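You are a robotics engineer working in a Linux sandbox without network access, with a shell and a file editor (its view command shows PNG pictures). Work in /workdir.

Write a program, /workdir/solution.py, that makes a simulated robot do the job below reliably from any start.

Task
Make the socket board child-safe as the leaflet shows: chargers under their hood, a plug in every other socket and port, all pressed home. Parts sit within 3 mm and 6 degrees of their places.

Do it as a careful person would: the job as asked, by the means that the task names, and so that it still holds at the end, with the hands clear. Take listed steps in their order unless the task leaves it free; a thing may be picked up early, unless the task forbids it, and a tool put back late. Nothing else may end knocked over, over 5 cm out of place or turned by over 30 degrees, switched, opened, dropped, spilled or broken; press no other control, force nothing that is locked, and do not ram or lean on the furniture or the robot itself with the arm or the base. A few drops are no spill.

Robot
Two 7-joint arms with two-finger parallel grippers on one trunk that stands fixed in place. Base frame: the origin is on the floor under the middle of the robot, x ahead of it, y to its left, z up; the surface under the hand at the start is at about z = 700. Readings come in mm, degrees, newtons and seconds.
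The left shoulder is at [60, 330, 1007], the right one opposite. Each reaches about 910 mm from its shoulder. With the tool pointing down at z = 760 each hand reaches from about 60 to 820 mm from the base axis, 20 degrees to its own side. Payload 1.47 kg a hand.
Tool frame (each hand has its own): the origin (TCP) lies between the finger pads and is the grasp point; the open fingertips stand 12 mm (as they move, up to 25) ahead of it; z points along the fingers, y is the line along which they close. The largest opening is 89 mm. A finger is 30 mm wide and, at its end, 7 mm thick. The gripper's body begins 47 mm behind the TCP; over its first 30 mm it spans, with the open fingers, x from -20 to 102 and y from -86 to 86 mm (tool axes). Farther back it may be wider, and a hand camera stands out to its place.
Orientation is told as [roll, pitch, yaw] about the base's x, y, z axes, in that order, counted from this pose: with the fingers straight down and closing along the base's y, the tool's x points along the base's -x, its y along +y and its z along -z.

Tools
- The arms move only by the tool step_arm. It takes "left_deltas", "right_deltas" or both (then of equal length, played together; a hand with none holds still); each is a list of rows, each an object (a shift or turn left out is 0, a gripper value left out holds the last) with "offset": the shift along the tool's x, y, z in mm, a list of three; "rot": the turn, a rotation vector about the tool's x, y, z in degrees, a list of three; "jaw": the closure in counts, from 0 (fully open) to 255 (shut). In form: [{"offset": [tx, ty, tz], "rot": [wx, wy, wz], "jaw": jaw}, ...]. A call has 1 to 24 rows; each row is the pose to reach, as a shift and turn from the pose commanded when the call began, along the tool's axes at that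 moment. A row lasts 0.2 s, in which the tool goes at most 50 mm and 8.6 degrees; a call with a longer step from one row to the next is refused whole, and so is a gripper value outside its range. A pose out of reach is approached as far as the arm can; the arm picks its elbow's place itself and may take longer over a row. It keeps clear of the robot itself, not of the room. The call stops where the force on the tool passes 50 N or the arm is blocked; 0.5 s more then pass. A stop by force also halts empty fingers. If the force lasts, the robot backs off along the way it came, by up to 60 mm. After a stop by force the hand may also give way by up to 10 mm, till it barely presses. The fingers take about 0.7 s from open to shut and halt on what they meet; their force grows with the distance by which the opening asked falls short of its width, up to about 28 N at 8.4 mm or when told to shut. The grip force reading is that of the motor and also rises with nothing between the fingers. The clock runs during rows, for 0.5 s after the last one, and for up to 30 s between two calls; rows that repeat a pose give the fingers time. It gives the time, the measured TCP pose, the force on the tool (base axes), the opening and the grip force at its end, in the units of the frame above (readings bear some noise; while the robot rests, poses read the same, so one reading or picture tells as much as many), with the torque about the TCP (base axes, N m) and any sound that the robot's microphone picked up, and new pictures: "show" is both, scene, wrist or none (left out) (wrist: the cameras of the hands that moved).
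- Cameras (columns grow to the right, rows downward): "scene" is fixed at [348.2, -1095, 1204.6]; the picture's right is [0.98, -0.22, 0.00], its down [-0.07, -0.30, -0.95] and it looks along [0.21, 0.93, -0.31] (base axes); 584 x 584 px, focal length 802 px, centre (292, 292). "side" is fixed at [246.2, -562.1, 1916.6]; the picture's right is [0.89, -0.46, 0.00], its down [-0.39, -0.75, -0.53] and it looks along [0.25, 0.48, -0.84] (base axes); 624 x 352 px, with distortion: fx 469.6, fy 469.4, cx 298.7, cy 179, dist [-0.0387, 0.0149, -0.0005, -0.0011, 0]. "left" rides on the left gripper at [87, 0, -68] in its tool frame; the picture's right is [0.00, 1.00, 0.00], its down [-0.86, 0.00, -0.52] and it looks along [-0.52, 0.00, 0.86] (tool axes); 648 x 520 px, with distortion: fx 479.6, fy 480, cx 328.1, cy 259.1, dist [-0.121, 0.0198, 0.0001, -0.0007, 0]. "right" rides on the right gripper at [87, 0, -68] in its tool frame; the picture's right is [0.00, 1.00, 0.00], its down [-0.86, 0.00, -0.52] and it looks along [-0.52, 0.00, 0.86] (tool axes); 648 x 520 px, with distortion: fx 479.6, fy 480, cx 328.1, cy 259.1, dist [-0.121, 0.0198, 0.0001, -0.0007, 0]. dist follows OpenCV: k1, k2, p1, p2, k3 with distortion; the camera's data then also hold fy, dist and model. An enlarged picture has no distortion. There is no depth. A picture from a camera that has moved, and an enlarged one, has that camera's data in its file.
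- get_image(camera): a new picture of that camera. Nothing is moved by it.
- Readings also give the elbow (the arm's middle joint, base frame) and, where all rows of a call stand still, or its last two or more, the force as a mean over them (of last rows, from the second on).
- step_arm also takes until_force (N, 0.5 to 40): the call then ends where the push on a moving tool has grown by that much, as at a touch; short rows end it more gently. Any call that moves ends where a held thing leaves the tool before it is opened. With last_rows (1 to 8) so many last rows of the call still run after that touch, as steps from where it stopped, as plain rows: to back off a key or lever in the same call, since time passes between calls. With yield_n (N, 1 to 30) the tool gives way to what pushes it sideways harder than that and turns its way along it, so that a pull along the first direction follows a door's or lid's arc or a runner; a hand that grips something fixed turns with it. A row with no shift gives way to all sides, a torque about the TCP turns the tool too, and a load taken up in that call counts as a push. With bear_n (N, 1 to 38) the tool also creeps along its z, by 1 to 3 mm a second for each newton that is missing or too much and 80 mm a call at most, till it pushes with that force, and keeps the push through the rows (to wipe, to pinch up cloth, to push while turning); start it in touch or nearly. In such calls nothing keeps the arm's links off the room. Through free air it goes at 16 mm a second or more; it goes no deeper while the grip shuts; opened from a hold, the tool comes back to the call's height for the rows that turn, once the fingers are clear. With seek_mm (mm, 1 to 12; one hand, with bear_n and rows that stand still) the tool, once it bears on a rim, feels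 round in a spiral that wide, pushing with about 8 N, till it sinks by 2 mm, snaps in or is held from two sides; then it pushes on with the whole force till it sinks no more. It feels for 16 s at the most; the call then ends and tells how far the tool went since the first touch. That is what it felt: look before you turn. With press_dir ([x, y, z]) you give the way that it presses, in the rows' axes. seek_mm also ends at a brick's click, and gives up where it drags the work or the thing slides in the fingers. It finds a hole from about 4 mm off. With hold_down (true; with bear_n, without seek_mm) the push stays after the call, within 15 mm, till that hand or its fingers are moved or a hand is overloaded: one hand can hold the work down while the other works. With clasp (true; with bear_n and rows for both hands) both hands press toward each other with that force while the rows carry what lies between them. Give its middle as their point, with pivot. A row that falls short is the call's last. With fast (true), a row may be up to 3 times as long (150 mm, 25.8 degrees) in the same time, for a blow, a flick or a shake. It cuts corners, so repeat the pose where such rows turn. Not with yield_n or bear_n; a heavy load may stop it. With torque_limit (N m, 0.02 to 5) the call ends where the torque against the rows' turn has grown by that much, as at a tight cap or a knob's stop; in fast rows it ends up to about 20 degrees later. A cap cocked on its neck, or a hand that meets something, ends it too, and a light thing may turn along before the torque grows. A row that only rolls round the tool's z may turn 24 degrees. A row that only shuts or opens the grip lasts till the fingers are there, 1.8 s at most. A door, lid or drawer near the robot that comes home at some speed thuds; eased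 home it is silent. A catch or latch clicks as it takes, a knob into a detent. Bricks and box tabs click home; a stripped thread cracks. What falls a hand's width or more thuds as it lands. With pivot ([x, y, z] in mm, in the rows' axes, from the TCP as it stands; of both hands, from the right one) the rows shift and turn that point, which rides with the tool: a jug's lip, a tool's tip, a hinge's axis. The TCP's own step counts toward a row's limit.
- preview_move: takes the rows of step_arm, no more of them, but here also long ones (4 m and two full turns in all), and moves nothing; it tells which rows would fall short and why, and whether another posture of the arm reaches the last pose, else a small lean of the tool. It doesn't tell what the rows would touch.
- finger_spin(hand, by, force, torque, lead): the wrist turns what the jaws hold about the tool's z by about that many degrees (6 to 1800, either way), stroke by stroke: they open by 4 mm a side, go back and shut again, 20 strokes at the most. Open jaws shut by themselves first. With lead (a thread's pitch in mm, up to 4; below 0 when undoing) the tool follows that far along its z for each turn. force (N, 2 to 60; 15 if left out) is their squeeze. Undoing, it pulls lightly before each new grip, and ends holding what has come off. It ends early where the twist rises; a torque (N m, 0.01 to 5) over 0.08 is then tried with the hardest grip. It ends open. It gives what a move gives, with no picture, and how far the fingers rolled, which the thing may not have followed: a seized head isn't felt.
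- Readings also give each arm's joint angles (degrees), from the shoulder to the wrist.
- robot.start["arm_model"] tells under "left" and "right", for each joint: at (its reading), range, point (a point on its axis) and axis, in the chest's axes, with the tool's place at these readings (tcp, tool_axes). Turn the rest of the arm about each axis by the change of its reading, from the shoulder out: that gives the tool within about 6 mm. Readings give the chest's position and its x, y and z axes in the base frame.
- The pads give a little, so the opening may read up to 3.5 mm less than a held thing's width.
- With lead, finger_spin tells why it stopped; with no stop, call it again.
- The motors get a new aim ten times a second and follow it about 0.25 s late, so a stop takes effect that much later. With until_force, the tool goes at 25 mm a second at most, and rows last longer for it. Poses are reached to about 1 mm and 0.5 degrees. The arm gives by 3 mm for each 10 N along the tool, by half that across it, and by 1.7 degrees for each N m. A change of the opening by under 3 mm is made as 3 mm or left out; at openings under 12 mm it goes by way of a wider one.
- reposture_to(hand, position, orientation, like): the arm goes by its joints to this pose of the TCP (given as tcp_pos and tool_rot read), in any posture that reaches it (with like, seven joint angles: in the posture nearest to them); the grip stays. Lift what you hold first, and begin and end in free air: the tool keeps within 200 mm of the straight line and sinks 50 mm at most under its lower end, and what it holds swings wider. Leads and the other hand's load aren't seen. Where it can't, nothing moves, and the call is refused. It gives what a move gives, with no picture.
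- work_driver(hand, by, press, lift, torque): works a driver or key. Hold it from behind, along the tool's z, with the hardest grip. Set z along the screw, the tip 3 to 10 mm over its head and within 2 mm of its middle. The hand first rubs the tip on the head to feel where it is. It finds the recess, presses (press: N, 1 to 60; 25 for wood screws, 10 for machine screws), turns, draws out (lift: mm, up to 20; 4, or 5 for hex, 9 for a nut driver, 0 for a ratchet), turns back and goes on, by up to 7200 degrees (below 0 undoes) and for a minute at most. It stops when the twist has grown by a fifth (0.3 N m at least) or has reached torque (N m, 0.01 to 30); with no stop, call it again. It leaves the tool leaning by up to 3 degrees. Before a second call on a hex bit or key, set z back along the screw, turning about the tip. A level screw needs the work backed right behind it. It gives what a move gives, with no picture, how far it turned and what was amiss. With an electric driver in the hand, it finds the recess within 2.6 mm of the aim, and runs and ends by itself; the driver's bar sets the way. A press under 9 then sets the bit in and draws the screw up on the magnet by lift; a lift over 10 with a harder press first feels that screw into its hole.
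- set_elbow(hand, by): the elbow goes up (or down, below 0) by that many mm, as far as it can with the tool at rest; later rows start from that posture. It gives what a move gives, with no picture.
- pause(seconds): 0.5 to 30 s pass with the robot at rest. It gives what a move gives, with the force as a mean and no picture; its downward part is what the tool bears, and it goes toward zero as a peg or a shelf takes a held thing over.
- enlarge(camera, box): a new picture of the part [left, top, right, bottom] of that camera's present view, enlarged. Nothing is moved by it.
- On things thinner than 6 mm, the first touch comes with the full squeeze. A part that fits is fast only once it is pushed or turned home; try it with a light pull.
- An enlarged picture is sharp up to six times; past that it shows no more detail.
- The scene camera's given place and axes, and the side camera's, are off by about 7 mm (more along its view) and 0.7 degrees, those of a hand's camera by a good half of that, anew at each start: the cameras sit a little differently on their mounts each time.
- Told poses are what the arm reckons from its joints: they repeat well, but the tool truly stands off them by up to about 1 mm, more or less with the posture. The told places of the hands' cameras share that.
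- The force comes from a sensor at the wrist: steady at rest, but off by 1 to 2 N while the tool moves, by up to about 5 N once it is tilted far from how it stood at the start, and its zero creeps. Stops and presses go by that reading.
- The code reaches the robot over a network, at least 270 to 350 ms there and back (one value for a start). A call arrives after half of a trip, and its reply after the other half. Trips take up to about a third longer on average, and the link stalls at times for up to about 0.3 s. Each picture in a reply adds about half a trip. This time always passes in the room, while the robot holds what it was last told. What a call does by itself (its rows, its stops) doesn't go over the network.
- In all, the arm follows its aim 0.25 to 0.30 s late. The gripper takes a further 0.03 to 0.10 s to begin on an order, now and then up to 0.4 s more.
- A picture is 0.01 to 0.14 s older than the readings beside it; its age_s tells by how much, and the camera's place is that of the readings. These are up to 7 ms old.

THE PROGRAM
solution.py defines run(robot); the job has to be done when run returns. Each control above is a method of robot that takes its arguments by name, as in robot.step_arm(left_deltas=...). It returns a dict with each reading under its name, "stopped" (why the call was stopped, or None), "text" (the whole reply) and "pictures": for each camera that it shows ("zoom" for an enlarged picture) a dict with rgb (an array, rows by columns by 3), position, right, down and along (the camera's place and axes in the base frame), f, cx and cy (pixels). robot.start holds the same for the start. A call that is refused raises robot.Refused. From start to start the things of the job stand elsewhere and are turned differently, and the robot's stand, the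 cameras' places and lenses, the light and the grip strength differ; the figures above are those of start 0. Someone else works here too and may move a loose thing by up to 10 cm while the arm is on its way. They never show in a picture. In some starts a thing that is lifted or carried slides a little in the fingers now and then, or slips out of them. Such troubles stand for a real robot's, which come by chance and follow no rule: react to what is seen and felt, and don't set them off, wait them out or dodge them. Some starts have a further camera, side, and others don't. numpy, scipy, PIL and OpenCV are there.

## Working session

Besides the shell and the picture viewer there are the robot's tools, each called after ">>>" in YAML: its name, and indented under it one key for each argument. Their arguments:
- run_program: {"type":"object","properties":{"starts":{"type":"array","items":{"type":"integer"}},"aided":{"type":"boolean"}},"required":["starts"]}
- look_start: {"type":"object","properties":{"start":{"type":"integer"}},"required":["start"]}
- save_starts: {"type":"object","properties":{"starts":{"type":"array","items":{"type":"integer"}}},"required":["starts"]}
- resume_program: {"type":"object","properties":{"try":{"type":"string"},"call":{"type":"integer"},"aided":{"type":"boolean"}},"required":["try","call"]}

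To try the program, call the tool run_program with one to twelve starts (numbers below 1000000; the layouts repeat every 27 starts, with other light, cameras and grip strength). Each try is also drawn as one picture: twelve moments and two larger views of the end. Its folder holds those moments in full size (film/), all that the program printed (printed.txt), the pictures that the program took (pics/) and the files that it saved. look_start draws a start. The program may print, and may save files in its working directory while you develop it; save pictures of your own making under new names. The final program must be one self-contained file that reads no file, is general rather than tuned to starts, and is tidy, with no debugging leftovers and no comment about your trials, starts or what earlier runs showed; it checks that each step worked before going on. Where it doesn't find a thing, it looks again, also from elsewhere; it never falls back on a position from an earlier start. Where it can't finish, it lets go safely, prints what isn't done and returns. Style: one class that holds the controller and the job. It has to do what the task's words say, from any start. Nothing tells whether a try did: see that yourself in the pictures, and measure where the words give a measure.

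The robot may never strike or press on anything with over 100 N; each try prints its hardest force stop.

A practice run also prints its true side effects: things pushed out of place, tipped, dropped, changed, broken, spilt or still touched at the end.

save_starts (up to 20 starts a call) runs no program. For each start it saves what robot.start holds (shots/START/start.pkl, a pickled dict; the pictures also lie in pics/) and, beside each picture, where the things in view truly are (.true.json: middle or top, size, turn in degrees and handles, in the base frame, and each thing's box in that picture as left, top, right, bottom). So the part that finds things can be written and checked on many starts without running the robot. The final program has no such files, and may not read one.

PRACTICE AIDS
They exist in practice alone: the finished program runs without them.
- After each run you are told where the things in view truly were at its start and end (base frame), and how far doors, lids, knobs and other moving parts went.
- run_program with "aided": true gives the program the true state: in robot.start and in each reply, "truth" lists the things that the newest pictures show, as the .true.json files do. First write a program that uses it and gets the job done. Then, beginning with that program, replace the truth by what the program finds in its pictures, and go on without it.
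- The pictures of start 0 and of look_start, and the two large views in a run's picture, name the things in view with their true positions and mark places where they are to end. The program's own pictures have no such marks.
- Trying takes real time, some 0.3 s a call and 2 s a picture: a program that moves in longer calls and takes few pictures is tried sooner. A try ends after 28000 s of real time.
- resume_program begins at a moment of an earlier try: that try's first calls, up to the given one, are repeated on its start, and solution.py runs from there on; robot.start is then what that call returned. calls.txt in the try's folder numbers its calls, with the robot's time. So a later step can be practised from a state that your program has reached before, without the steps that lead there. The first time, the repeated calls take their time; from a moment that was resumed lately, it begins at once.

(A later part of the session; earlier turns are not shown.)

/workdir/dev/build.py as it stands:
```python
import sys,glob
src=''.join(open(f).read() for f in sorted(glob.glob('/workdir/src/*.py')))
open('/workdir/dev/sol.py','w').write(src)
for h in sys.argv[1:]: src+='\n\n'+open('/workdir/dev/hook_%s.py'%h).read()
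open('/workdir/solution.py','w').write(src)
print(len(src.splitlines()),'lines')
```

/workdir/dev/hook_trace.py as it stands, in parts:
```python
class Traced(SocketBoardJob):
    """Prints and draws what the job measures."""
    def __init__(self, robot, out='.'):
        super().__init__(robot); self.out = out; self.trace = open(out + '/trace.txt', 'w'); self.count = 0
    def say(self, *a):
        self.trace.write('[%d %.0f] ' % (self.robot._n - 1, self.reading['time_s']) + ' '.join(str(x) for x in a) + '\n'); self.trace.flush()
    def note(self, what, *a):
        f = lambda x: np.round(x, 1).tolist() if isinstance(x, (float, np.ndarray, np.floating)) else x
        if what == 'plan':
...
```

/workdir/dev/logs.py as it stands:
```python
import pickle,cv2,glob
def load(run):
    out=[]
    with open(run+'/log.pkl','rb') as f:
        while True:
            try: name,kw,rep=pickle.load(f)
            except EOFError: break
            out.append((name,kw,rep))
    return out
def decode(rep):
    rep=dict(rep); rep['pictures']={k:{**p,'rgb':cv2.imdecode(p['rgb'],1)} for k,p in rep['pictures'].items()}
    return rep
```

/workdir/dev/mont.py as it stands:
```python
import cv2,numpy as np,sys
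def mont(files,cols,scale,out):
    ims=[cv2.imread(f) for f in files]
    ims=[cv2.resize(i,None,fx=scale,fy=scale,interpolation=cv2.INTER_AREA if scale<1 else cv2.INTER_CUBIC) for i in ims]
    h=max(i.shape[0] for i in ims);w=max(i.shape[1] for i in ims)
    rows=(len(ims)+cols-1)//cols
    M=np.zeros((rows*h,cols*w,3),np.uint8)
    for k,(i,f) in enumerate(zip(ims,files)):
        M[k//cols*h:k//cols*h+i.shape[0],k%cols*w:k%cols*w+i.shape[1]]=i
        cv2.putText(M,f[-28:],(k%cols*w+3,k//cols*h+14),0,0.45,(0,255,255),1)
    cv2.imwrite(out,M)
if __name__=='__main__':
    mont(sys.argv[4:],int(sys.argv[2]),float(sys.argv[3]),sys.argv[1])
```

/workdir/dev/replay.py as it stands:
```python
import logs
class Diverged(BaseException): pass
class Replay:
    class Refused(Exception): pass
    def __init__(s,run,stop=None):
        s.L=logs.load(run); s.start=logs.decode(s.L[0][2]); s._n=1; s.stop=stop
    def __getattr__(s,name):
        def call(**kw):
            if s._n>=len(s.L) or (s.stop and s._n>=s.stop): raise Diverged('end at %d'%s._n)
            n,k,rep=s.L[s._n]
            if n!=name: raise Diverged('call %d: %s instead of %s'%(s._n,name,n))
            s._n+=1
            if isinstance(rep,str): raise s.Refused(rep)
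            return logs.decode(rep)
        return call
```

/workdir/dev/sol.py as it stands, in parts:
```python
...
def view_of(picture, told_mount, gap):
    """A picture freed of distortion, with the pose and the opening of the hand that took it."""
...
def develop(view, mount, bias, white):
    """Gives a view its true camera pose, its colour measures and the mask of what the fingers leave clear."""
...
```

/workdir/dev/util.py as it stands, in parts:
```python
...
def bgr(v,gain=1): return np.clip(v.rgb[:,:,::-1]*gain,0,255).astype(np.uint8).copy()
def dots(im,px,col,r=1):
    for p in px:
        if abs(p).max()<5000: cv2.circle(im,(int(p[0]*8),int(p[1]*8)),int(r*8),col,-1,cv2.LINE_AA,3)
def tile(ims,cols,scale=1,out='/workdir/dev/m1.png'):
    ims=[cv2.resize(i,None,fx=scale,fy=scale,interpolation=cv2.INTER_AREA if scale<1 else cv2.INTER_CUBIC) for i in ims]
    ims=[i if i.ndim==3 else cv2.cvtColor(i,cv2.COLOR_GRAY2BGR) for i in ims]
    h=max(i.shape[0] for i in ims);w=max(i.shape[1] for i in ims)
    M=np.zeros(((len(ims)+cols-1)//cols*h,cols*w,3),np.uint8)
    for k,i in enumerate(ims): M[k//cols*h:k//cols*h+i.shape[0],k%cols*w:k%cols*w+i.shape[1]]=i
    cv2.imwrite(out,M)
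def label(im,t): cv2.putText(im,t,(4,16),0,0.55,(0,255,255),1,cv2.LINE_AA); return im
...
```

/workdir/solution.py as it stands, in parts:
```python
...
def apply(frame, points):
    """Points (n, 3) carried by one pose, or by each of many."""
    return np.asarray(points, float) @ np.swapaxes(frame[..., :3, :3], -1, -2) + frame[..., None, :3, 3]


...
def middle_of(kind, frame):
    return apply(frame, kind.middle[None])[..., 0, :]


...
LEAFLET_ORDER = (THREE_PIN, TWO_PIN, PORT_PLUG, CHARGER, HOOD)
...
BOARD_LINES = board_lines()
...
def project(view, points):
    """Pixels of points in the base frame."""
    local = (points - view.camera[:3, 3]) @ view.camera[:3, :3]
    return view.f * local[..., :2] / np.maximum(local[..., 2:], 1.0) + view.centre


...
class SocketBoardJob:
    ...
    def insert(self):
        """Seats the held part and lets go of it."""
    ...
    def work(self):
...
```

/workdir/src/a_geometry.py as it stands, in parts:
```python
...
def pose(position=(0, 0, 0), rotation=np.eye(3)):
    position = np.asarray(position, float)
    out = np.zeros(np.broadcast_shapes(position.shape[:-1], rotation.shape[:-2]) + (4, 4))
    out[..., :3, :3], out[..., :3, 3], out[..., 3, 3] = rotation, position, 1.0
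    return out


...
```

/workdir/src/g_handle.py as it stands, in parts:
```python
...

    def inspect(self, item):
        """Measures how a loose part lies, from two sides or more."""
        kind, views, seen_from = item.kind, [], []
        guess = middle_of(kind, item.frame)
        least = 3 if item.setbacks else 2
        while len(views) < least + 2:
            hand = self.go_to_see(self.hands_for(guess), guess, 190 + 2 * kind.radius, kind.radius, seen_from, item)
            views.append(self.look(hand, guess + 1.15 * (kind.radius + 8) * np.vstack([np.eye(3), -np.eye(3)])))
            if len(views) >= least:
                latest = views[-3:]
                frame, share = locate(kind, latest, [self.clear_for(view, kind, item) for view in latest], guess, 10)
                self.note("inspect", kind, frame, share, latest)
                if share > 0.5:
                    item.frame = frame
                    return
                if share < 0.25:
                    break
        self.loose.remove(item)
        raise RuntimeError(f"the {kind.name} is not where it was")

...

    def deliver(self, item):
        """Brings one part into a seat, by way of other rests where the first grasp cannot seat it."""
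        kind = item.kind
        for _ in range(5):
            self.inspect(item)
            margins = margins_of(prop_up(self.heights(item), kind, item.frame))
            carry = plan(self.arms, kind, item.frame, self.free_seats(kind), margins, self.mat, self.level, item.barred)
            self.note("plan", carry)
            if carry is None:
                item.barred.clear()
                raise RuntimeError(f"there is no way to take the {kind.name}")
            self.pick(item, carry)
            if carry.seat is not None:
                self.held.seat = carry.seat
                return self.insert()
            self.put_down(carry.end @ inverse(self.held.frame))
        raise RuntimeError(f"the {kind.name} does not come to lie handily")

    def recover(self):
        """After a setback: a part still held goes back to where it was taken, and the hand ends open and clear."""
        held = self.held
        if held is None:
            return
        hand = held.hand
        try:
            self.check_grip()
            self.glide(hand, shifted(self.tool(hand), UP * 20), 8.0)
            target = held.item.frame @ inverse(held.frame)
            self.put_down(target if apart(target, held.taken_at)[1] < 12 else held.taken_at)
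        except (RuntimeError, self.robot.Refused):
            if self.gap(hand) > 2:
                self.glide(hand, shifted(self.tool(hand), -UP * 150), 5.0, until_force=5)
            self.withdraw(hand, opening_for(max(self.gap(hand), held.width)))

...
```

```bash
cd /workdir && python - <<'E'
s=open('src/g_handle.py').read()
s=s.replace("self.loose.remove(item)","self.forget(item)")
s=s.replace('''    def inspect(self, item):''','''    def forget(self, item):
        self.loose = [other for other in self.loose if other is not item]

    def inspect(self, item):''')
open('src/g_handle.py','w').write(s)
s=open('dev/hook_trace.py').read()
s=s.replace('''    def recover(self):''','''    def deliver(self, item):
        state = {k: v for k, v in vars(self).items() if k not in ('robot', 'trace', 'loose', 'out', 'reading')}
        state['loose'] = [{**vars(i), 'kind': i.kind.name} for i in self.loose]
        state['ground'] = np.float16(self.ground - 700)
        import gzip
        with gzip.open('%s/state%04d.pkl' % (self.out, self.robot._n - 1 + self.base), 'wb', 1) as f: pickle.dump(state, f)
        self.say('=== deliver', item.kind.name, np.round(middle_of(item.kind, item.frame)))
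        super().deliver(item)
    def restore(self, path):
        import gzip
        state = pickle.load(gzip.open(path)); kinds = {k.name: k for k in LEAFLET_ORDER}
        state['loose'] = [SimpleNamespace(**{**i, 'kind': kinds[i['kind']]}) for i in state['loose']]
        state['ground'] = np.float32(state['ground']) + 700
        vars(self).update(state); self.base = int(path[-8:-4])
        self.unfold = self.first_survey = lambda: None
    def recover(self):''')
s=s.replace("super().__init__(robot); self.out = out;","self.base = 0; self.robot = robot; self.reading = robot.start\n        if not RESUME: super().__init__(robot)\n        else: self.restore(RESUME)\n        self.out = out;")
s=s.replace("class Traced(","RESUME = None\n\n\nclass Traced(")
open('dev/hook_trace.py','w').write(s)
s=open('dev/build.py').read()
s=s.replace("for h in sys.argv[1:]:","resume=[a for a in sys.argv[1:] if a.endswith('.pkl')]\nfor h in [a for a in sys.argv[1:] if not a.endswith('.pkl')]:")
s=s.replace("open('/workdir/solution.py'","if resume: src=src.replace('RESUME = None','RESUME = %r'%('/workdir/'+resume[0]))\nopen('/workdir/solution.py'")
open('dev/build.py','w').write(s)
E
python dev/build.py log trace; cat runs/013_start11/trace.txt | cut -c1-250
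```

```text
1859 lines
[10 19] board 0.94 421 [2.39, 2.11, -0.64] [-0.37, 0.79, 1.3]
[12 24] board 0.97 368 [3.61, 1.34, -1.22] [-0.47, -0.09, -0.18]
[14 27] board 0.96 417 [1.17, -0.38, 1.4] [0.1, -0.57, 0.25]
[17 36] board 0.87 390 [-1.06, 3.76, 0.91] [1.06, 0.53, -0.39]
[19 39] board 0.97 423 [-1.23, -1.76, -0.31] [-0.38, 0.32, 0.19]
[26 54] board 0.97 454 [-0.76, -0.46, -2.18] [-0.38, 0.05, 0.54]
[28 58] board 0.93 373 [-1.81, 0.94, 2.4] [0.27, -0.21, 0.09]
[30 62] board 0.62 304 [2.59, 0.33, -0.32] [-0.2, 0.46, 0.07]
[33 71] board 0.95 440 [-3.99, 6.91, -0.1] [0.32, 0.31, -0.08]
[35 75] board 0.99 367 [3.48, -3.98, -1.01] [0.02, -0.3, -0.11]
[35 75] listed [('three', [753, 375, 739]), ('three', [825, 423, 739]), ('three', [625, 146, 739]), ('three', [871, 308, 739]), ('three', [673, 539, 714]), ('three', [709, 501, 726]), ('two-p', [605, -244, 743]), ('two-p', [549, -244, 740]), ('two-p'
[40 103] inspect three-pin plug [625.6, 145.1, 738.0] tilt 1 yaw -5 share 0.87
[40 103] plan left w 12.0 skew 0 seat 4 cost 1.3 pitch 0 end [582.0, -113.3, 756.4] tilt 0 tooltilt 0
[42 108] before the grasp three-pin plug [626.1, 144.5, 738.0] tilt 1 yaw -5 share 0.96
```

>>> run_program:
  starts: [11]

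```text
start 11: the program ran to its end; ended at 3229 s after 1444 calls; force stops 0; side effects: none; picture: runs/014_start11/film.png
truly, at the start (base frame, mm): socket board middle [641.0, -74.0, 739.0], turned -173.0 degrees; wall charger middle [536.0, 405.0, 747.0], turned -90.0 degrees; wall charger middle [600.0, 405.0, 747.0], turned -90.0 degrees; wall charger middle [664.0, 405.0, 747.0], turned -90.0 degrees; three-pin safety plug middle [712.0, 498.0, 718.0], turned -10.0 degrees; three-pin safety plug middle [872.0, 307.0, 732.0], turned -173.0 degrees; three-pin safety plug middle [625.0, 145.0, 732.0], turned -5.0 degrees; three-pin safety plug middle [826.0, 422.0, 732.0], turned -72.0 degrees; three-pin safety plug middle [675.0, 543.0, 716.0], turned 145.0 degrees; three-pin safety plug middle [754.0, 374.0, 732.0], turned -53.0 degrees; two-pin safety plug middle [550.0, -245.0, 735.0], turned -90.0 degrees; two-pin safety plug middle [605.0, -245.0, 735.0], turned -90.0 degrees; two-pin safety plug middle [660.0, -245.0, 735.0], turned -90.0 degrees; port plug middle [541.0, -320.0, 738.0], turned -90.0 degrees; port plug middle [587.0, -320.0, 738.0], turned -90.0 degrees; port plug middle [633.0, -320.0, 738.0], turned -90.0 degrees
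truly, at the end (base frame, mm): socket board middle [631.0, -80.0, 739.0], turned -172.0 degrees; wall charger middle [535.0, 366.0, 737.0], turned 89.0 degrees; wall charger middle [714.0, -11.0, 777.0], turned -171.0 degrees; wall charger middle [685.0, -48.0, 773.0], turned -94.0 degrees; three-pin safety plug middle [632.0, -202.0, 731.0], turned -126.0 degrees; three-pin safety plug middle [683.0, -105.0, 756.0], turned -172.0 degrees; three-pin safety plug middle [572.0, -120.0, 756.0], turned -172.0 degrees; three-pin safety plug middle [627.0, -112.0, 756.0], turned -172.0 degrees; three-pin safety plug middle [666.0, -191.0, 732.0], turned 133.0 degrees; three-pin safety plug middle [516.0, -128.0, 755.0], turned -172.0 degrees; two-pin safety plug middle [601.0, -69.0, 744.0], turned 12.0 degrees; two-pin safety plug middle [692.0, -61.0, 748.0], turned 97.0 degrees; two-pin safety plug middle [662.0, -18.0, 757.0], turned 8.0 degrees; port plug middle [536.0, -37.0, 759.0], turned 8.0 degrees; port plug middle [491.0, -41.0, 762.0], turned -180.0 degrees; port plug middle [474.0, -70.0, 767.0], turned -131.0 degrees
e the three-pin plug.
Setback: there is no way to take the three-pin plug.
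Setback: there is no way to take the three-pin plug.
Setback: the two-pin plug is not seated.
Setback: the two-pin plug is not to be made out in the fingers.
Setback: the part does not come to rest over its seat.
Setback: the two-pin plug is not where it was.
Setback: the board is not where it was.
Setback: the two-pin plug is not to be made out in the fingers.
Setback: the part does not come to rest over its seat.
Setback: the two-pin plug is not where it was.
Setback: there is no way to take the two-pin plug.
Setback: the two-pin plug is not to be made out in the fingers.
Setback: there is no way to take the two-pin plug.
Setback: the two-pin plug is not where it was.
Setback: the board is not where it was.
Setback: the port plug is not to be made out in the fingers.
Setback: the part does not come to rest over its seat.
Setback: the board is not where it was.
Setback: the port plug is not where it was.
Setback: the port plug is not to be made out in the fingers.
Setback: the port plug is not seated.
Setback: the port plug is not where it was.
Setback: there is no way to take the port plug.
Setback: there is no way to take the port plug.
Setback: the port plug is not to be made out in the fingers.
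Setback: there is no way to take the port plug.
Setback: it found no way there; nothing moved.
Setback: the board is not where it was.
Setback: the charger is not to be made out in the fingers.
Setback: the charger is not where it was.
Setback: the part does not come to rest over its seat.
Setback: the charger is not where it was.
Setback: the board is not where it was.
Setback: the charger is not where it was.
Setback: the board is not where it was.
Setback: the charger is not where it was.
Setback: the charger is not where it was.
Setback: the charger is not where it was.
Setback: the arm does not get to the pose.
Setback: the arm does not get to the pose.
Setback: the arm does not get to the pose.
Setback: the arm does not get to the pose.
Setback: the arm does not get to the pose.
Setback: the arm does not get to the pose.
Setback: the arm does not get to the pose.
Setback: the arm does not get to the pose.
Setback: the arm does not get to the pose.
Setback: the arm does not get to the pose.
Setback: the arm does not get to the pose.
Setback: the arm does not get to the pose.
Not done: 2 x three-pin plug, 2 x two-pin plug, 3 x port plug, 2 x charger, 1 x hood.
time 3229.3 calls 1445
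```

```bash
cd /workdir
sed -n 12,110p runs/014_start11/trace.txt | cut -c1-190
```

```text
[35 72] === deliver three-pin plug [625. 146. 738.]
[40 99] inspect three-pin plug [625.7, 145.0, 737.9] tilt 1 yaw -5 share 0.86
[40 99] plan left w 12.0 skew 0 seat 4 cost 1.3 pitch 0 end [582.1, -113.3, 756.3] tilt 0 tooltilt 0
[42 104] before the grasp three-pin plug [626.3, 144.7, 737.8] tilt 0 yaw -5 share 0.99
[46 111] in hand three-pin plug [625.9, 144.1, 777.7] tilt 0 yaw -5 share 0.98 moved [1.0, -1.2, -0.1] [0.1, 0.8, -0.2]
[48 117] board 0.92 181 [1.17, 0.37, -0.04] [-0.18, 0.24, 0.09]
[49 117] in hand three-pin plug [582.9, -112.2, 797.7] tilt 1 yaw -172 share 0.98 moved [-0.1, 0.1, 5.1] [-0.2, -0.1, -0.1]
[51 120] board 0.93 153 [-0.03, 0.24, -0.13] [-0.03, 0.04, -0.01]
[52 120] in hand three-pin plug [581.1, -113.4, 783.8] tilt 1 yaw -172 share 1.00 moved [0.1, -0.0, -0.1] [-0.1, -0.1, 0.0]
[52 120] board 1.00 21 [-0.07, -0.12, 0.01] [0.0, 0.0, -0.01]
[52 120] line up 1.6 0.4
[53 124] engage -4.2 [-0.2, 0.8, 0.6]
[54 126] bear 5.6 [-1.4, 2.1, 5.2] None
[55 127] bear 5.6 [-0.4, 0.8, 6.0] None
[56 129] bear 5.6 [-2.3, 3.0, 11.9] None
[57 131] bear 5.6 [0.4, 0.4, 11.1] snap
[58 132] bear 5.6 [-3.4, 2.7, 19.1] None
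[59 134] bear -12.0 [3.7, -2.9, 2.0] None
[62 137] board 0.93 37 [0.61, -1.09, 0.04] [-0.0, 0.01, -0.16]
[62 137] seated three-pin plug [579.5, -112.7, 761.6] tilt 1 yaw -173 share 0.98 [0.71, -0.05, 0.96]
[62 137] === deliver three-pin plug [672. 540. 713.]
[67 153] inspect three-pin plug [672.4, 539.8, 712.3] tilt 131 yaw 145 share 0.62
[67 153] plan left w 36.0 skew 0 seat None cost 16.5 pitch 127 end [633.3, 161.9, 730.5] tilt 132 tooltilt 4
[69 161] before the grasp three-pin plug [673.3, 540.5, 713.3] tilt 131 yaw 145 share 0.78
[73 169] in hand three-pin plug [673.5, 539.1, 752.4] tilt 132 yaw 145 share 0.75 moved [1.0, -0.1, -0.1] [-0.1, 0.6, 0.1]
[81 186] inspect three-pin plug [628.3, 159.5, 727.3] tilt 132 yaw 120 share 0.80
[81 186] plan left w 36.0 skew 0 seat None cost 10.3 pitch 90 end [554.4, 80.0, 731.0] tilt 62 tooltilt 28
[83 194] before the grasp three-pin plug [629.9, 159.2, 729.1] tilt 131 yaw 120 share 0.91
[87 200] in hand three-pin plug [630.6, 159.4, 768.8] tilt 131 yaw 120 share 0.95 moved [1.4, -1.0, 1.4] [0.4, 0.0, -0.2]
[95 218] inspect three-pin plug [549.1, 78.5, 733.8] tilt 61 yaw 90 share 0.76
[95 218] plan right w 24.0 skew 0 seat 2 cost 3.1 pitch 8 end [691.4, -98.6, 756.7] tilt 1 tooltilt 7
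[98 228] before the grasp three-pin plug [549.9, 79.4, 734.7] tilt 60 yaw 90 share 0.96
[102 234] in hand three-pin plug [550.7, 79.0, 774.7] tilt 61 yaw 91 share 0.96 moved [1.6, -0.4, 0.5] [0.0, 0.4, -0.0]
[104 239] board 0.96 160 [-0.95, 0.13, 0.42] [-0.03, -0.16, -0.11]
[105 239] in hand three-pin plug [690.1, -99.4, 803.3] tilt 1 yaw -173 share 0.96 moved [0.2, 0.0, -0.4] [-0.1, -0.1, 0.0]
[107 242] board 0.79 119 [-1.1, -1.21, 2.34] [0.08, 0.02, 0.03]
[108 242] in hand three-pin plug [691.8, -98.8, 783.7] tilt 0 yaw -173 share 0.93 moved [0.0, -0.0, 0.0] [-0.0, -0.2, -0.0]
[108 242] board lost
[108 242] line up 3.0 0.4
[110 245] board lost
[110 245] SETBACK the board is not where it was
[113 254] STOP stopped in row 9 (right hand): the force on the tool changed by as much as was asked; the commanded pose now lies on the row's line, as far along as the tool got [ 0.4  1.9 -2
[115 257] === deliver three-pin plug [709. 501. 725.]
[120 269] inspect three-pin plug [710.2, 501.5, 721.4] tilt 49 yaw -12 share 0.58
[120 269] plan left w 24.0 skew 0 seat 3 cost 3.6 pitch 15 end [637.8, -103.0, 759.0] tilt 0 tooltilt 15
[122 274] before the grasp three-pin plug [710.1, 499.9, 722.0] tilt 51 yaw -10 share 0.92
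[126 280] in hand three-pin plug [708.8, 499.5, 760.9] tilt 51 yaw -10 share 0.95 moved [-0.9, -1.0, 0.3] [0.4, 1.1, 0.1]
[129 288] board lost
[131 293] board 0.93 381 [-1.52, 0.47, 0.96] [0.03, 0.2, 1.08]
[132 293] in hand three-pin plug [585.1, 39.4, 1141.8] tilt 50 yaw 90 share 0.05 moved [-0.0, 0.0, 0.0] [-0.0, 0.0, -0.0]
[132 293] SETBACK the three-pin plug is not to be made out in the fingers
[137 308] === deliver three-pin plug [753. 375. 739.]
[142 320] inspect three-pin plug [753.0, 372.5, 736.4] tilt 6 yaw -53 share 0.56
[142 320] plan left w 12.0 skew 0 seat 5 cost 1.4 pitch 0 end [525.9, -118.8, 757.1] tilt 0 tooltilt 0
[144 324] before the grasp three-pin plug [752.8, 372.3, 736.5] tilt 6 yaw -53 share 0.78
[148 330] in hand three-pin plug [751.3, 372.2, 776.8] tilt 1 yaw -53 share 0.98 moved [0.6, -1.0, -0.1] [0.1, 4.9, -0.1]
[150 336] board 1.00 137 [1.38, 0.89, -1.72] [-0.04, 0.04, -0.04]
[151 336] in hand three-pin plug [525.7, -120.5, 804.2] tilt 0 yaw -173 share 0.98 moved [-0.1, -0.1, -0.0] [-0.0, -0.1, 0.1]
[153 339] board 0.99 119 [0.15, 0.33, 0.04] [-0.04, -0.0, -0.04]
[154 339] in hand three-pin plug [523.2, -121.9, 782.5] tilt 0 yaw -173 share 0.97 moved [-0.1, -0.1, 0.2] [0.1, 0.1, -0.0]
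[154 339] board 1.00 22 [-0.03, 0.06, -0.03] [-0.0, 0.01, 0.01]
[154 339] line up 0.9 0.3
[155 343] engage -0.7 [-0.1, 1.5, 6.2]
[156 345] bear 2.7 [-1.8, 2.0, 9.3] None
[156 345] engage -0.8 [-1.8, 2.0, 9.3]
[157 346] bear 0.5 [1.9, -0.4, 2.9] None
[157 346] engage -6.3 [1.9, -0.4, 2.9]
[158 348] bear 5.6 [-0.4, 1.9, 5.7] None
[159 350] bear 5.6 [-2.2, 1.7, 10.7] None
[160 351] bear 5.6 [-1.0, 0.9, 11.3] snap
[161 353] bear 5.6 [-4.6, 3.5, 20.2] None
[162 355] bear -12.0 [4.0, -2.0, 1.2] None
[165 358] board 0.78 21 [-0.01, -1.69, -0.04] [-0.0, 0.0, -0.25]
[165 358] seated three-pin plug [523.6, -117.7, 761.6] tilt 0 yaw -173 share 0.94 [0.45, -0.15, 1.38]
[165 358] === deliver three-pin plug [825. 423. 738.]
[169 368] inspect three-pin plug [826.0, 420.7, 737.5] tilt 0 yaw -72 share 0.84
[169 368] plan left w 24.0 skew 0 seat 3 cost 3.8 pitch 23 end [635.3, -104.7, 755.7] tilt 0 tooltilt 22
[171 372] before the grasp three-pin plug [826.8, 420.9, 737.7] tilt 0 yaw -72 share 0.98
[175 380] in hand three-pin plug [826.9, 421.6, 777.7] tilt 1 yaw -72 share 0.98 moved [0.5, -0.1, 0.1] [-0.2, -0.4, 0.3]
[177 385] board 0.95 122 [1.31, 1.73, 0.96] [-0.09, -0.06, -0.25]
[178 385] in hand three-pin plug [633.7, -104.0, 806.8] tilt 1 yaw -173 share 0.55 moved [0.4, -0.0, -0.4] [-0.1, -0.8, 0.1]
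[179 390] STOP stopped in row 4 (left hand): the force on the tool changed by as much as was asked; the commanded pose now lies on the row's line, as far along as the tool got [-0.1  0.2 -0.
[180 390] board 0.92 110 [0.22, 0.1, 0.1] [0.0, -0.0, -0.0]
[181 390] in hand three-pin plug [633.4, -105.2, 802.0] tilt 1 yaw -174 share 0.51 moved [-0.0, -0.0, -0.0] [-0.0, -0.0, 0.0]
[181 390] board lost
[181 390] line up 18.4 0.3
[182 394] STOP stopped in row 4 (left hand): the force on the tool changed by as much as was asked; the commanded pose now lies on the row's line, as far along as the tool got [-0.1  0.4 -0.
[183 394] board 0.93 103 [-0.17, 0.3, 0.02] [-0.0, 0.0, -0.01]
[184 394] in hand three-pin plug [633.7, -105.6, 799.5] tilt 1 yaw -174 share 0.51 moved [0.0, 0.0, -0.0] [-0.0, -0.0, 0.0]
[184 394] board lost
[184 394] line up 15.5 0.3
[185 398] STOP stopped in row 4 (left hand): the force on the tool changed by as much as was asked; the commanded pose now lies on the row's line, as far along as the tool got [-0.2  0.2  0.
[186 398] board 0.94 103 [0.07, -0.2, 0.1] [-0.0, -0.01, 0.02]
[187 398] in hand three-pin plug [633.2, -106.1, 799.1] tilt 1 yaw -174 share 0.51 moved [0.0, 0.0, -0.0] [-0.0, -0.0, 0.0]
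[187 398] board lost
[187 398] line up 15.2 0.3
[188 402] STOP stopped in row 3 (left hand): the force on the tool changed by as much as was asked; the commanded pose now lies on the row's line, as far along as the tool got [-0.1  0.3  0.
[189 402] board 0.95 104 [0.09, 0.08, -0.23] [0.01, 0.01, 0.0]
[190 402] in hand three-pin plug [632.7, -105.8, 798.5] tilt 0 yaw -173 share 0.50 moved [0.0, -0.0, -0.0] [-0.0, -0.0, 0.0]
```

```bash
cd /workdir && cat > dev/show.py <<'E'
import sys,glob
from mont import mont
run=sys.argv[1]; files=[]
for n in sys.argv[2:]: files+=sorted(glob.glob('%s/v%04d*.jpg'%(run,int(n))))
cols=min(4,len(files)); mont(files,cols,0.7 if cols>2 else 1,'/workdir/dev/m1.png')
E
python dev/show.py runs/014_start11 49 52 62 108 132 165 178 181; grep -n "STOP" runs/014_start11/trace.txt | cut -c1-60,150-260 | head -30; grep -c . runs/014_start11/trace.txt
```

```text
53:[113 254] STOP stopped in row 9 (right hand): the force o, as far along as the tool got [ 0.4  1.9 -2.1]
93:[179 390] STOP stopped in row 4 (left hand): the force on as far along as the tool got [-0.1  0.2 -0.2]
98:[182 394] STOP stopped in row 4 (left hand): the force on as far along as the tool got [-0.1  0.4 -0.1]
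103:[185 398] STOP stopped in row 4 (left hand): the force o, as far along as the tool got [-0.2  0.2  0.3]
108:[188 402] STOP stopped in row 3 (left hand): the force o, as far along as the tool got [-0.1  0.3  0.9]
113:[191 406] STOP stopped in row 3 (left hand): the force o, as far along as the tool got [0.3 0.1 0.2]
115:[194 416] STOP stopped in row 9 (left hand): the force o, as far along as the tool got [-0.1  0.1  0.9]
125:[214 455] STOP stopped in row 10 (left hand): the force e, as far along as the tool got [0.3 0.1 0.6]
149:[267 578] STOP stopped in row 7 (left hand): the force o, as far along as the tool got [0.1 0.  0.5]
162:[278 595] STOP stopped in row 1 (left hand): it sank and0.1 1.2]
179:[304 646] STOP stopped in row 4 (left hand): the force o, as far along as the tool got [0.  0.1 0.8]
184:[307 650] STOP stopped in row 3 (left hand): the force o, as far along as the tool got [0.1 0.2 1.3]
189:[310 652] STOP stopped in row 3 (left hand): the force o, as far along as the tool got [ 0.2 -0.1  1.2]
194:[313 655] STOP stopped in row 3 (left hand): the force o, as far along as the tool got [ 0.  -0.2  1.4]
197:[317 663] STOP stopped in row 6 (left hand): the force o, as far along as the tool got [0.  0.1 0.5]
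298:[502 1055] STOP stopped in row 3 (right hand): the forcene, as far along as the tool got [0.4 0.2 1. ]
303:[505 1059] STOP stopped in row 3 (right hand): the forcene, as far along as the tool got [0.6 0.2 0.2]
308:[508 1063] STOP stopped in row 3 (right hand): the forcene, as far along as the tool got [0.3 0.8 0.1]
313:[511 1066] STOP stopped in row 3 (right hand): the forcene, as far along as the tool got [0.8 0.9 0.4]
318:[514 1070] STOP stopped in row 3 (right hand): the forcene, as far along as the tool got [0.9 0.7 0.6]
320:[517 1079] STOP stopped in row 10 (right hand): the forcine, as far along as the tool got [1.2 0.  0.7]
331:[543 1135] STOP stopped in row 4 (right hand): the forcene, as far along as the tool got [ 0.7  0.2 -0.2]
336:[546 1138] STOP stopped in row 3 (right hand): the forcene, as far along as the tool got [ 0.9  0.1 -0.1]
341:[549 1142] STOP stopped in row 3 (right hand): the forcene, as far along as the tool got [ 0.5 -0.2  0.4]
361:[594 1230] STOP stopped in row 5 (right hand): the forcene, as far along as the tool got [0.5 0.2 0.4]
366:[597 1234] STOP stopped in row 3 (right hand): the forcene, as far along as the tool got [1.1 0.6 0.1]
371:[600 1238] STOP stopped in row 3 (right hand): the forcene, as far along as the tool got [0.4 0.5 1.8]
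376:[603 1242] STOP stopped in row 3 (right hand): the forcene, as far along as the tool got [0.5 0.7 0.2]
381:[606 1245] STOP stopped in row 3 (right hand): the forcene, as far along as the tool got [0.  0.7 1.2]
383:[609 1254] STOP stopped in row 10 (right hand): the forcine, as far along as the tool got [0.7 0.1 0.5]
810
```

View /workdir/dev/m1.png

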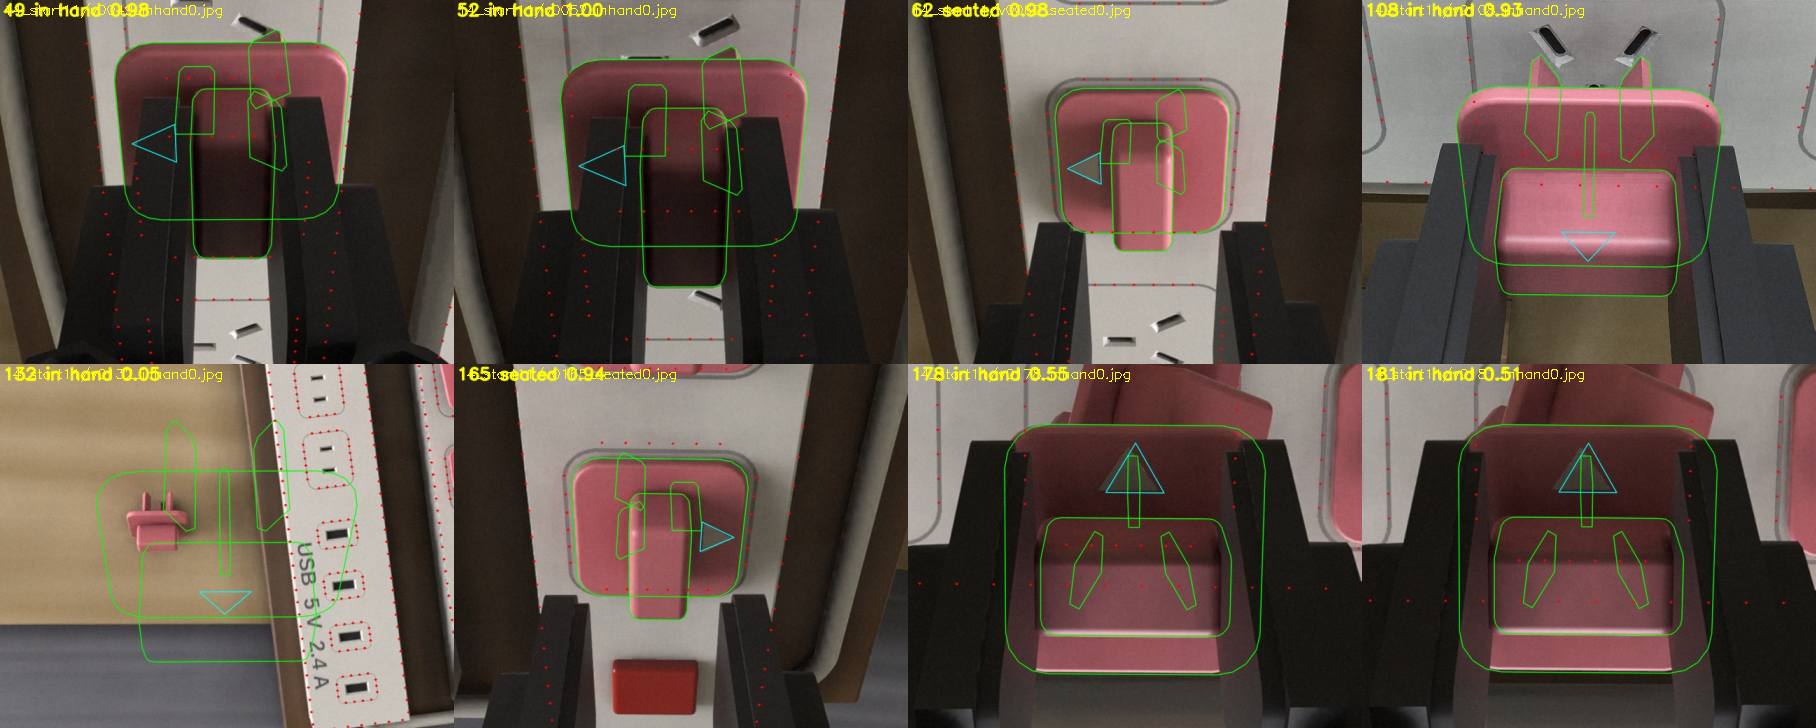

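```bash
cd /workdir && cat > dev/rp.py <<'E'
"""Replays a logged run with its own solution.py; usage: job,ns=load(run)"""
import sys,runpy,os,numpy as np,cv2,gzip,pickle
sys.path.insert(0,'/workdir/dev')
from replay import *
def load(run,state=None,stop=None):
    ns=runpy.run_path(run+'/solution.py'); os.makedirs('/tmp/rp',exist_ok=True)
    r=Replay(run,stop); job=ns['Traced'](r,'/tmp/rp')
    if state:
        job.restore('%s/state%04d.pkl'%(run,state)); r._n=state+1; job.base=0
        job.reading=[rep for _,_,rep in r.L[:state+1] if isinstance(rep,dict) and 'left_tcp_pos' in rep][-1]
    return job,ns
E
cat > dev/t11.py <<'E'
from util import *
import rp
run=sys.argv[1]; want=[int(a) for a in sys.argv[3:]]
job,ns=rp.load(run,int(sys.argv[2]),max(want)+1)
old=job.track_board; ims=[]; keep=[]
def tb(view,*a,**k):
    before=job.board; m=old(view,*a,**k)
    if job.robot._n-1 in want:
        im=bgr(view); dots(im,project(view,apply(before,BOARD_LINES.points)),(0,0,255),1.2)
        if m: dots(im,project(view,apply(job.board,m.points)),(0,255,0),1.2)
        ims.append(label(im,'%d %s'%(job.robot._n-1,m is not None)))
    return m
job.track_board=tb
try: job.work()
except rp.Diverged as e: print(e)
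tile(ims,3 if len(ims)>4 else 2,0.95)
E
python dev/t11.py runs/014_start11 62 104 107 110 129
```

```text
Traceback (most recent call last):
  File "/workdir/dev/t11.py", line 14, in <module>
    try: job.work()
         ~~~~~~~~^^
  File "runs/014_start11/solution.py", line 1745, in work
    self.fill(kind)
    ~~~~~~~~~^^^^^^
  File "runs/014_start11/solution.py", line 1732, in fill
    self.deliver(item)
    ~~~~~~~~~~~~^^^^^^
  File "runs/014_start11/solution.py", line 1842, in deliver
    with gzip.open('%s/state%04d.pkl' % (self.out, self.robot._n - 1 + self.base), 'wb', 1) as f: pickle.dump(state, f)
                                                                                                  ~~~~~~~~~~~^^^^^^^^^^
AttributeError: Can't get local object 'Traced.restore.<locals>.<lambda>'
```

View /workdir/dev/m1.png

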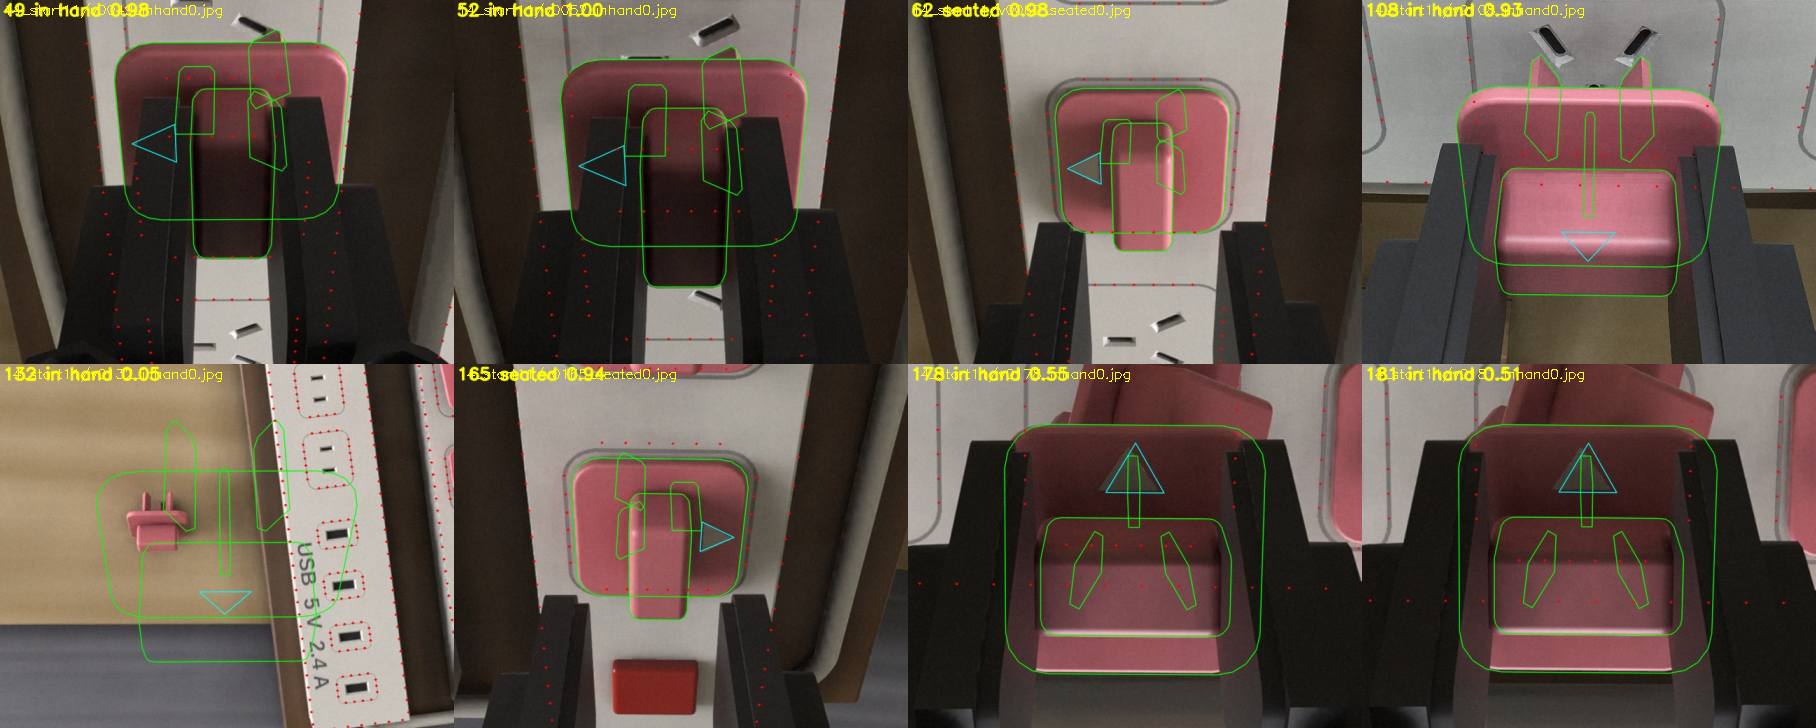

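```bash
cd /workdir && sed -i "s/('robot', 'trace', 'loose', 'out', 'reading')}/('robot', 'trace', 'loose', 'out', 'reading', 'base') and not callable(v)}/" dev/hook_trace.py runs/014_start11/solution.py && python dev/t11.py runs/014_start11 62 104 107 110 129
```

```text
call 77: reposture_to instead of step_armTraceback (most recent call last):
  File "/workdir/dev/t11.py", line 16, in <module>
    tile(ims,3 if len(ims)>4 else 2,0.95)
    ~~~~^^^^^^^^^^^^^^^^^^^^^^^^^^^^^^^^^
  File "/workdir/dev/util.py", line 32, in tile
    h=max(i.shape[0] for i in ims);w=max(i.shape[1] for i in ims)
ValueError: max() iterable argument is empty
```

View /workdir/dev/m1.png

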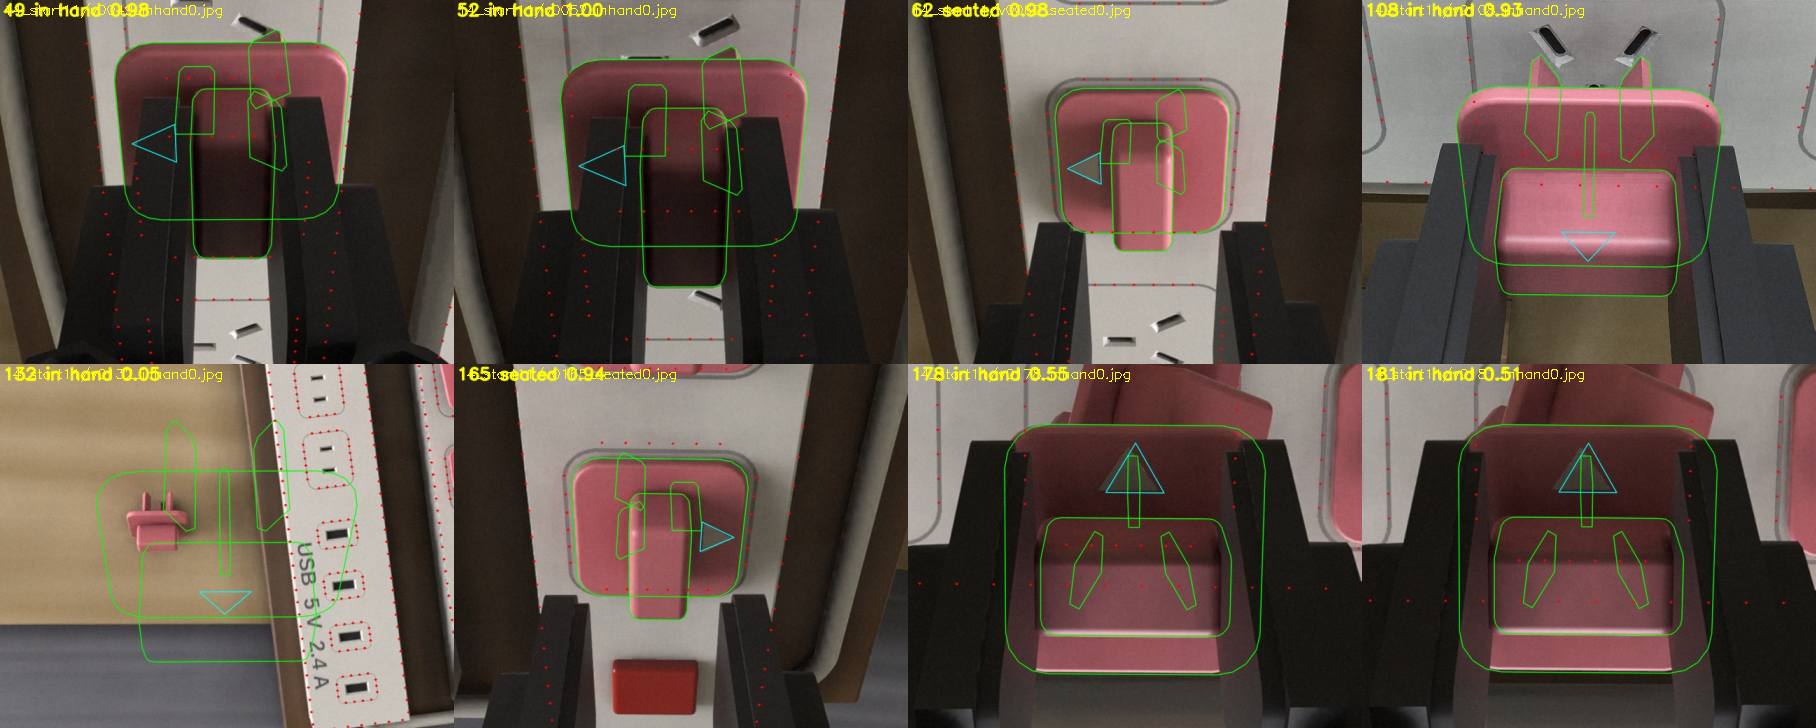

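```bash
cd /workdir && sed -i "/state\['ground'\] = /d" dev/hook_trace.py && cat >> dev/util.py <<'E'
import gzip
def state_of(run,call):
    f=[f for f in sorted(glob.glob(run+'/state*.pkl')) if int(f[-8:-4])<=call][-1]
    return SimpleNamespace(**pickle.load(gzip.open(f)))
_L={}
def view_at(run,call,S):
    if run not in _L: _L[run]=logs.load(run)
    L=_L[run]; name,kw,rep=L[call]; h=kw['camera']
    last=[r for _,_,r in L[:call+1] if isinstance(r,dict) and 'left_finger_gap' in r][-1]
    v=view_of(list(logs.decode(rep)['pictures'].values())[0],S.told_mount[h],last[h+'_finger_gap']); v.hand=h
    return develop(v,S.mount[h],S.bias[h],S.white[h])
E
cat > dev/t11.py <<'E'
from util import *
run=sys.argv[1]; ims=[]
for c in map(int,sys.argv[2:]):
    S=state_of(run,c); v=view_at(run,c,S)
    im=bgr(v); dots(im,project(v,apply(S.board,BOARD_LINES.points)),(0,0,255),1.2)
    ims.append(label(im,str(c)))
tile(ims,3 if len(ims)>4 else 2,0.95); print('ok')
E
python dev/t11.py runs/014_start11 104 107 110 129
```

```text
ok
```

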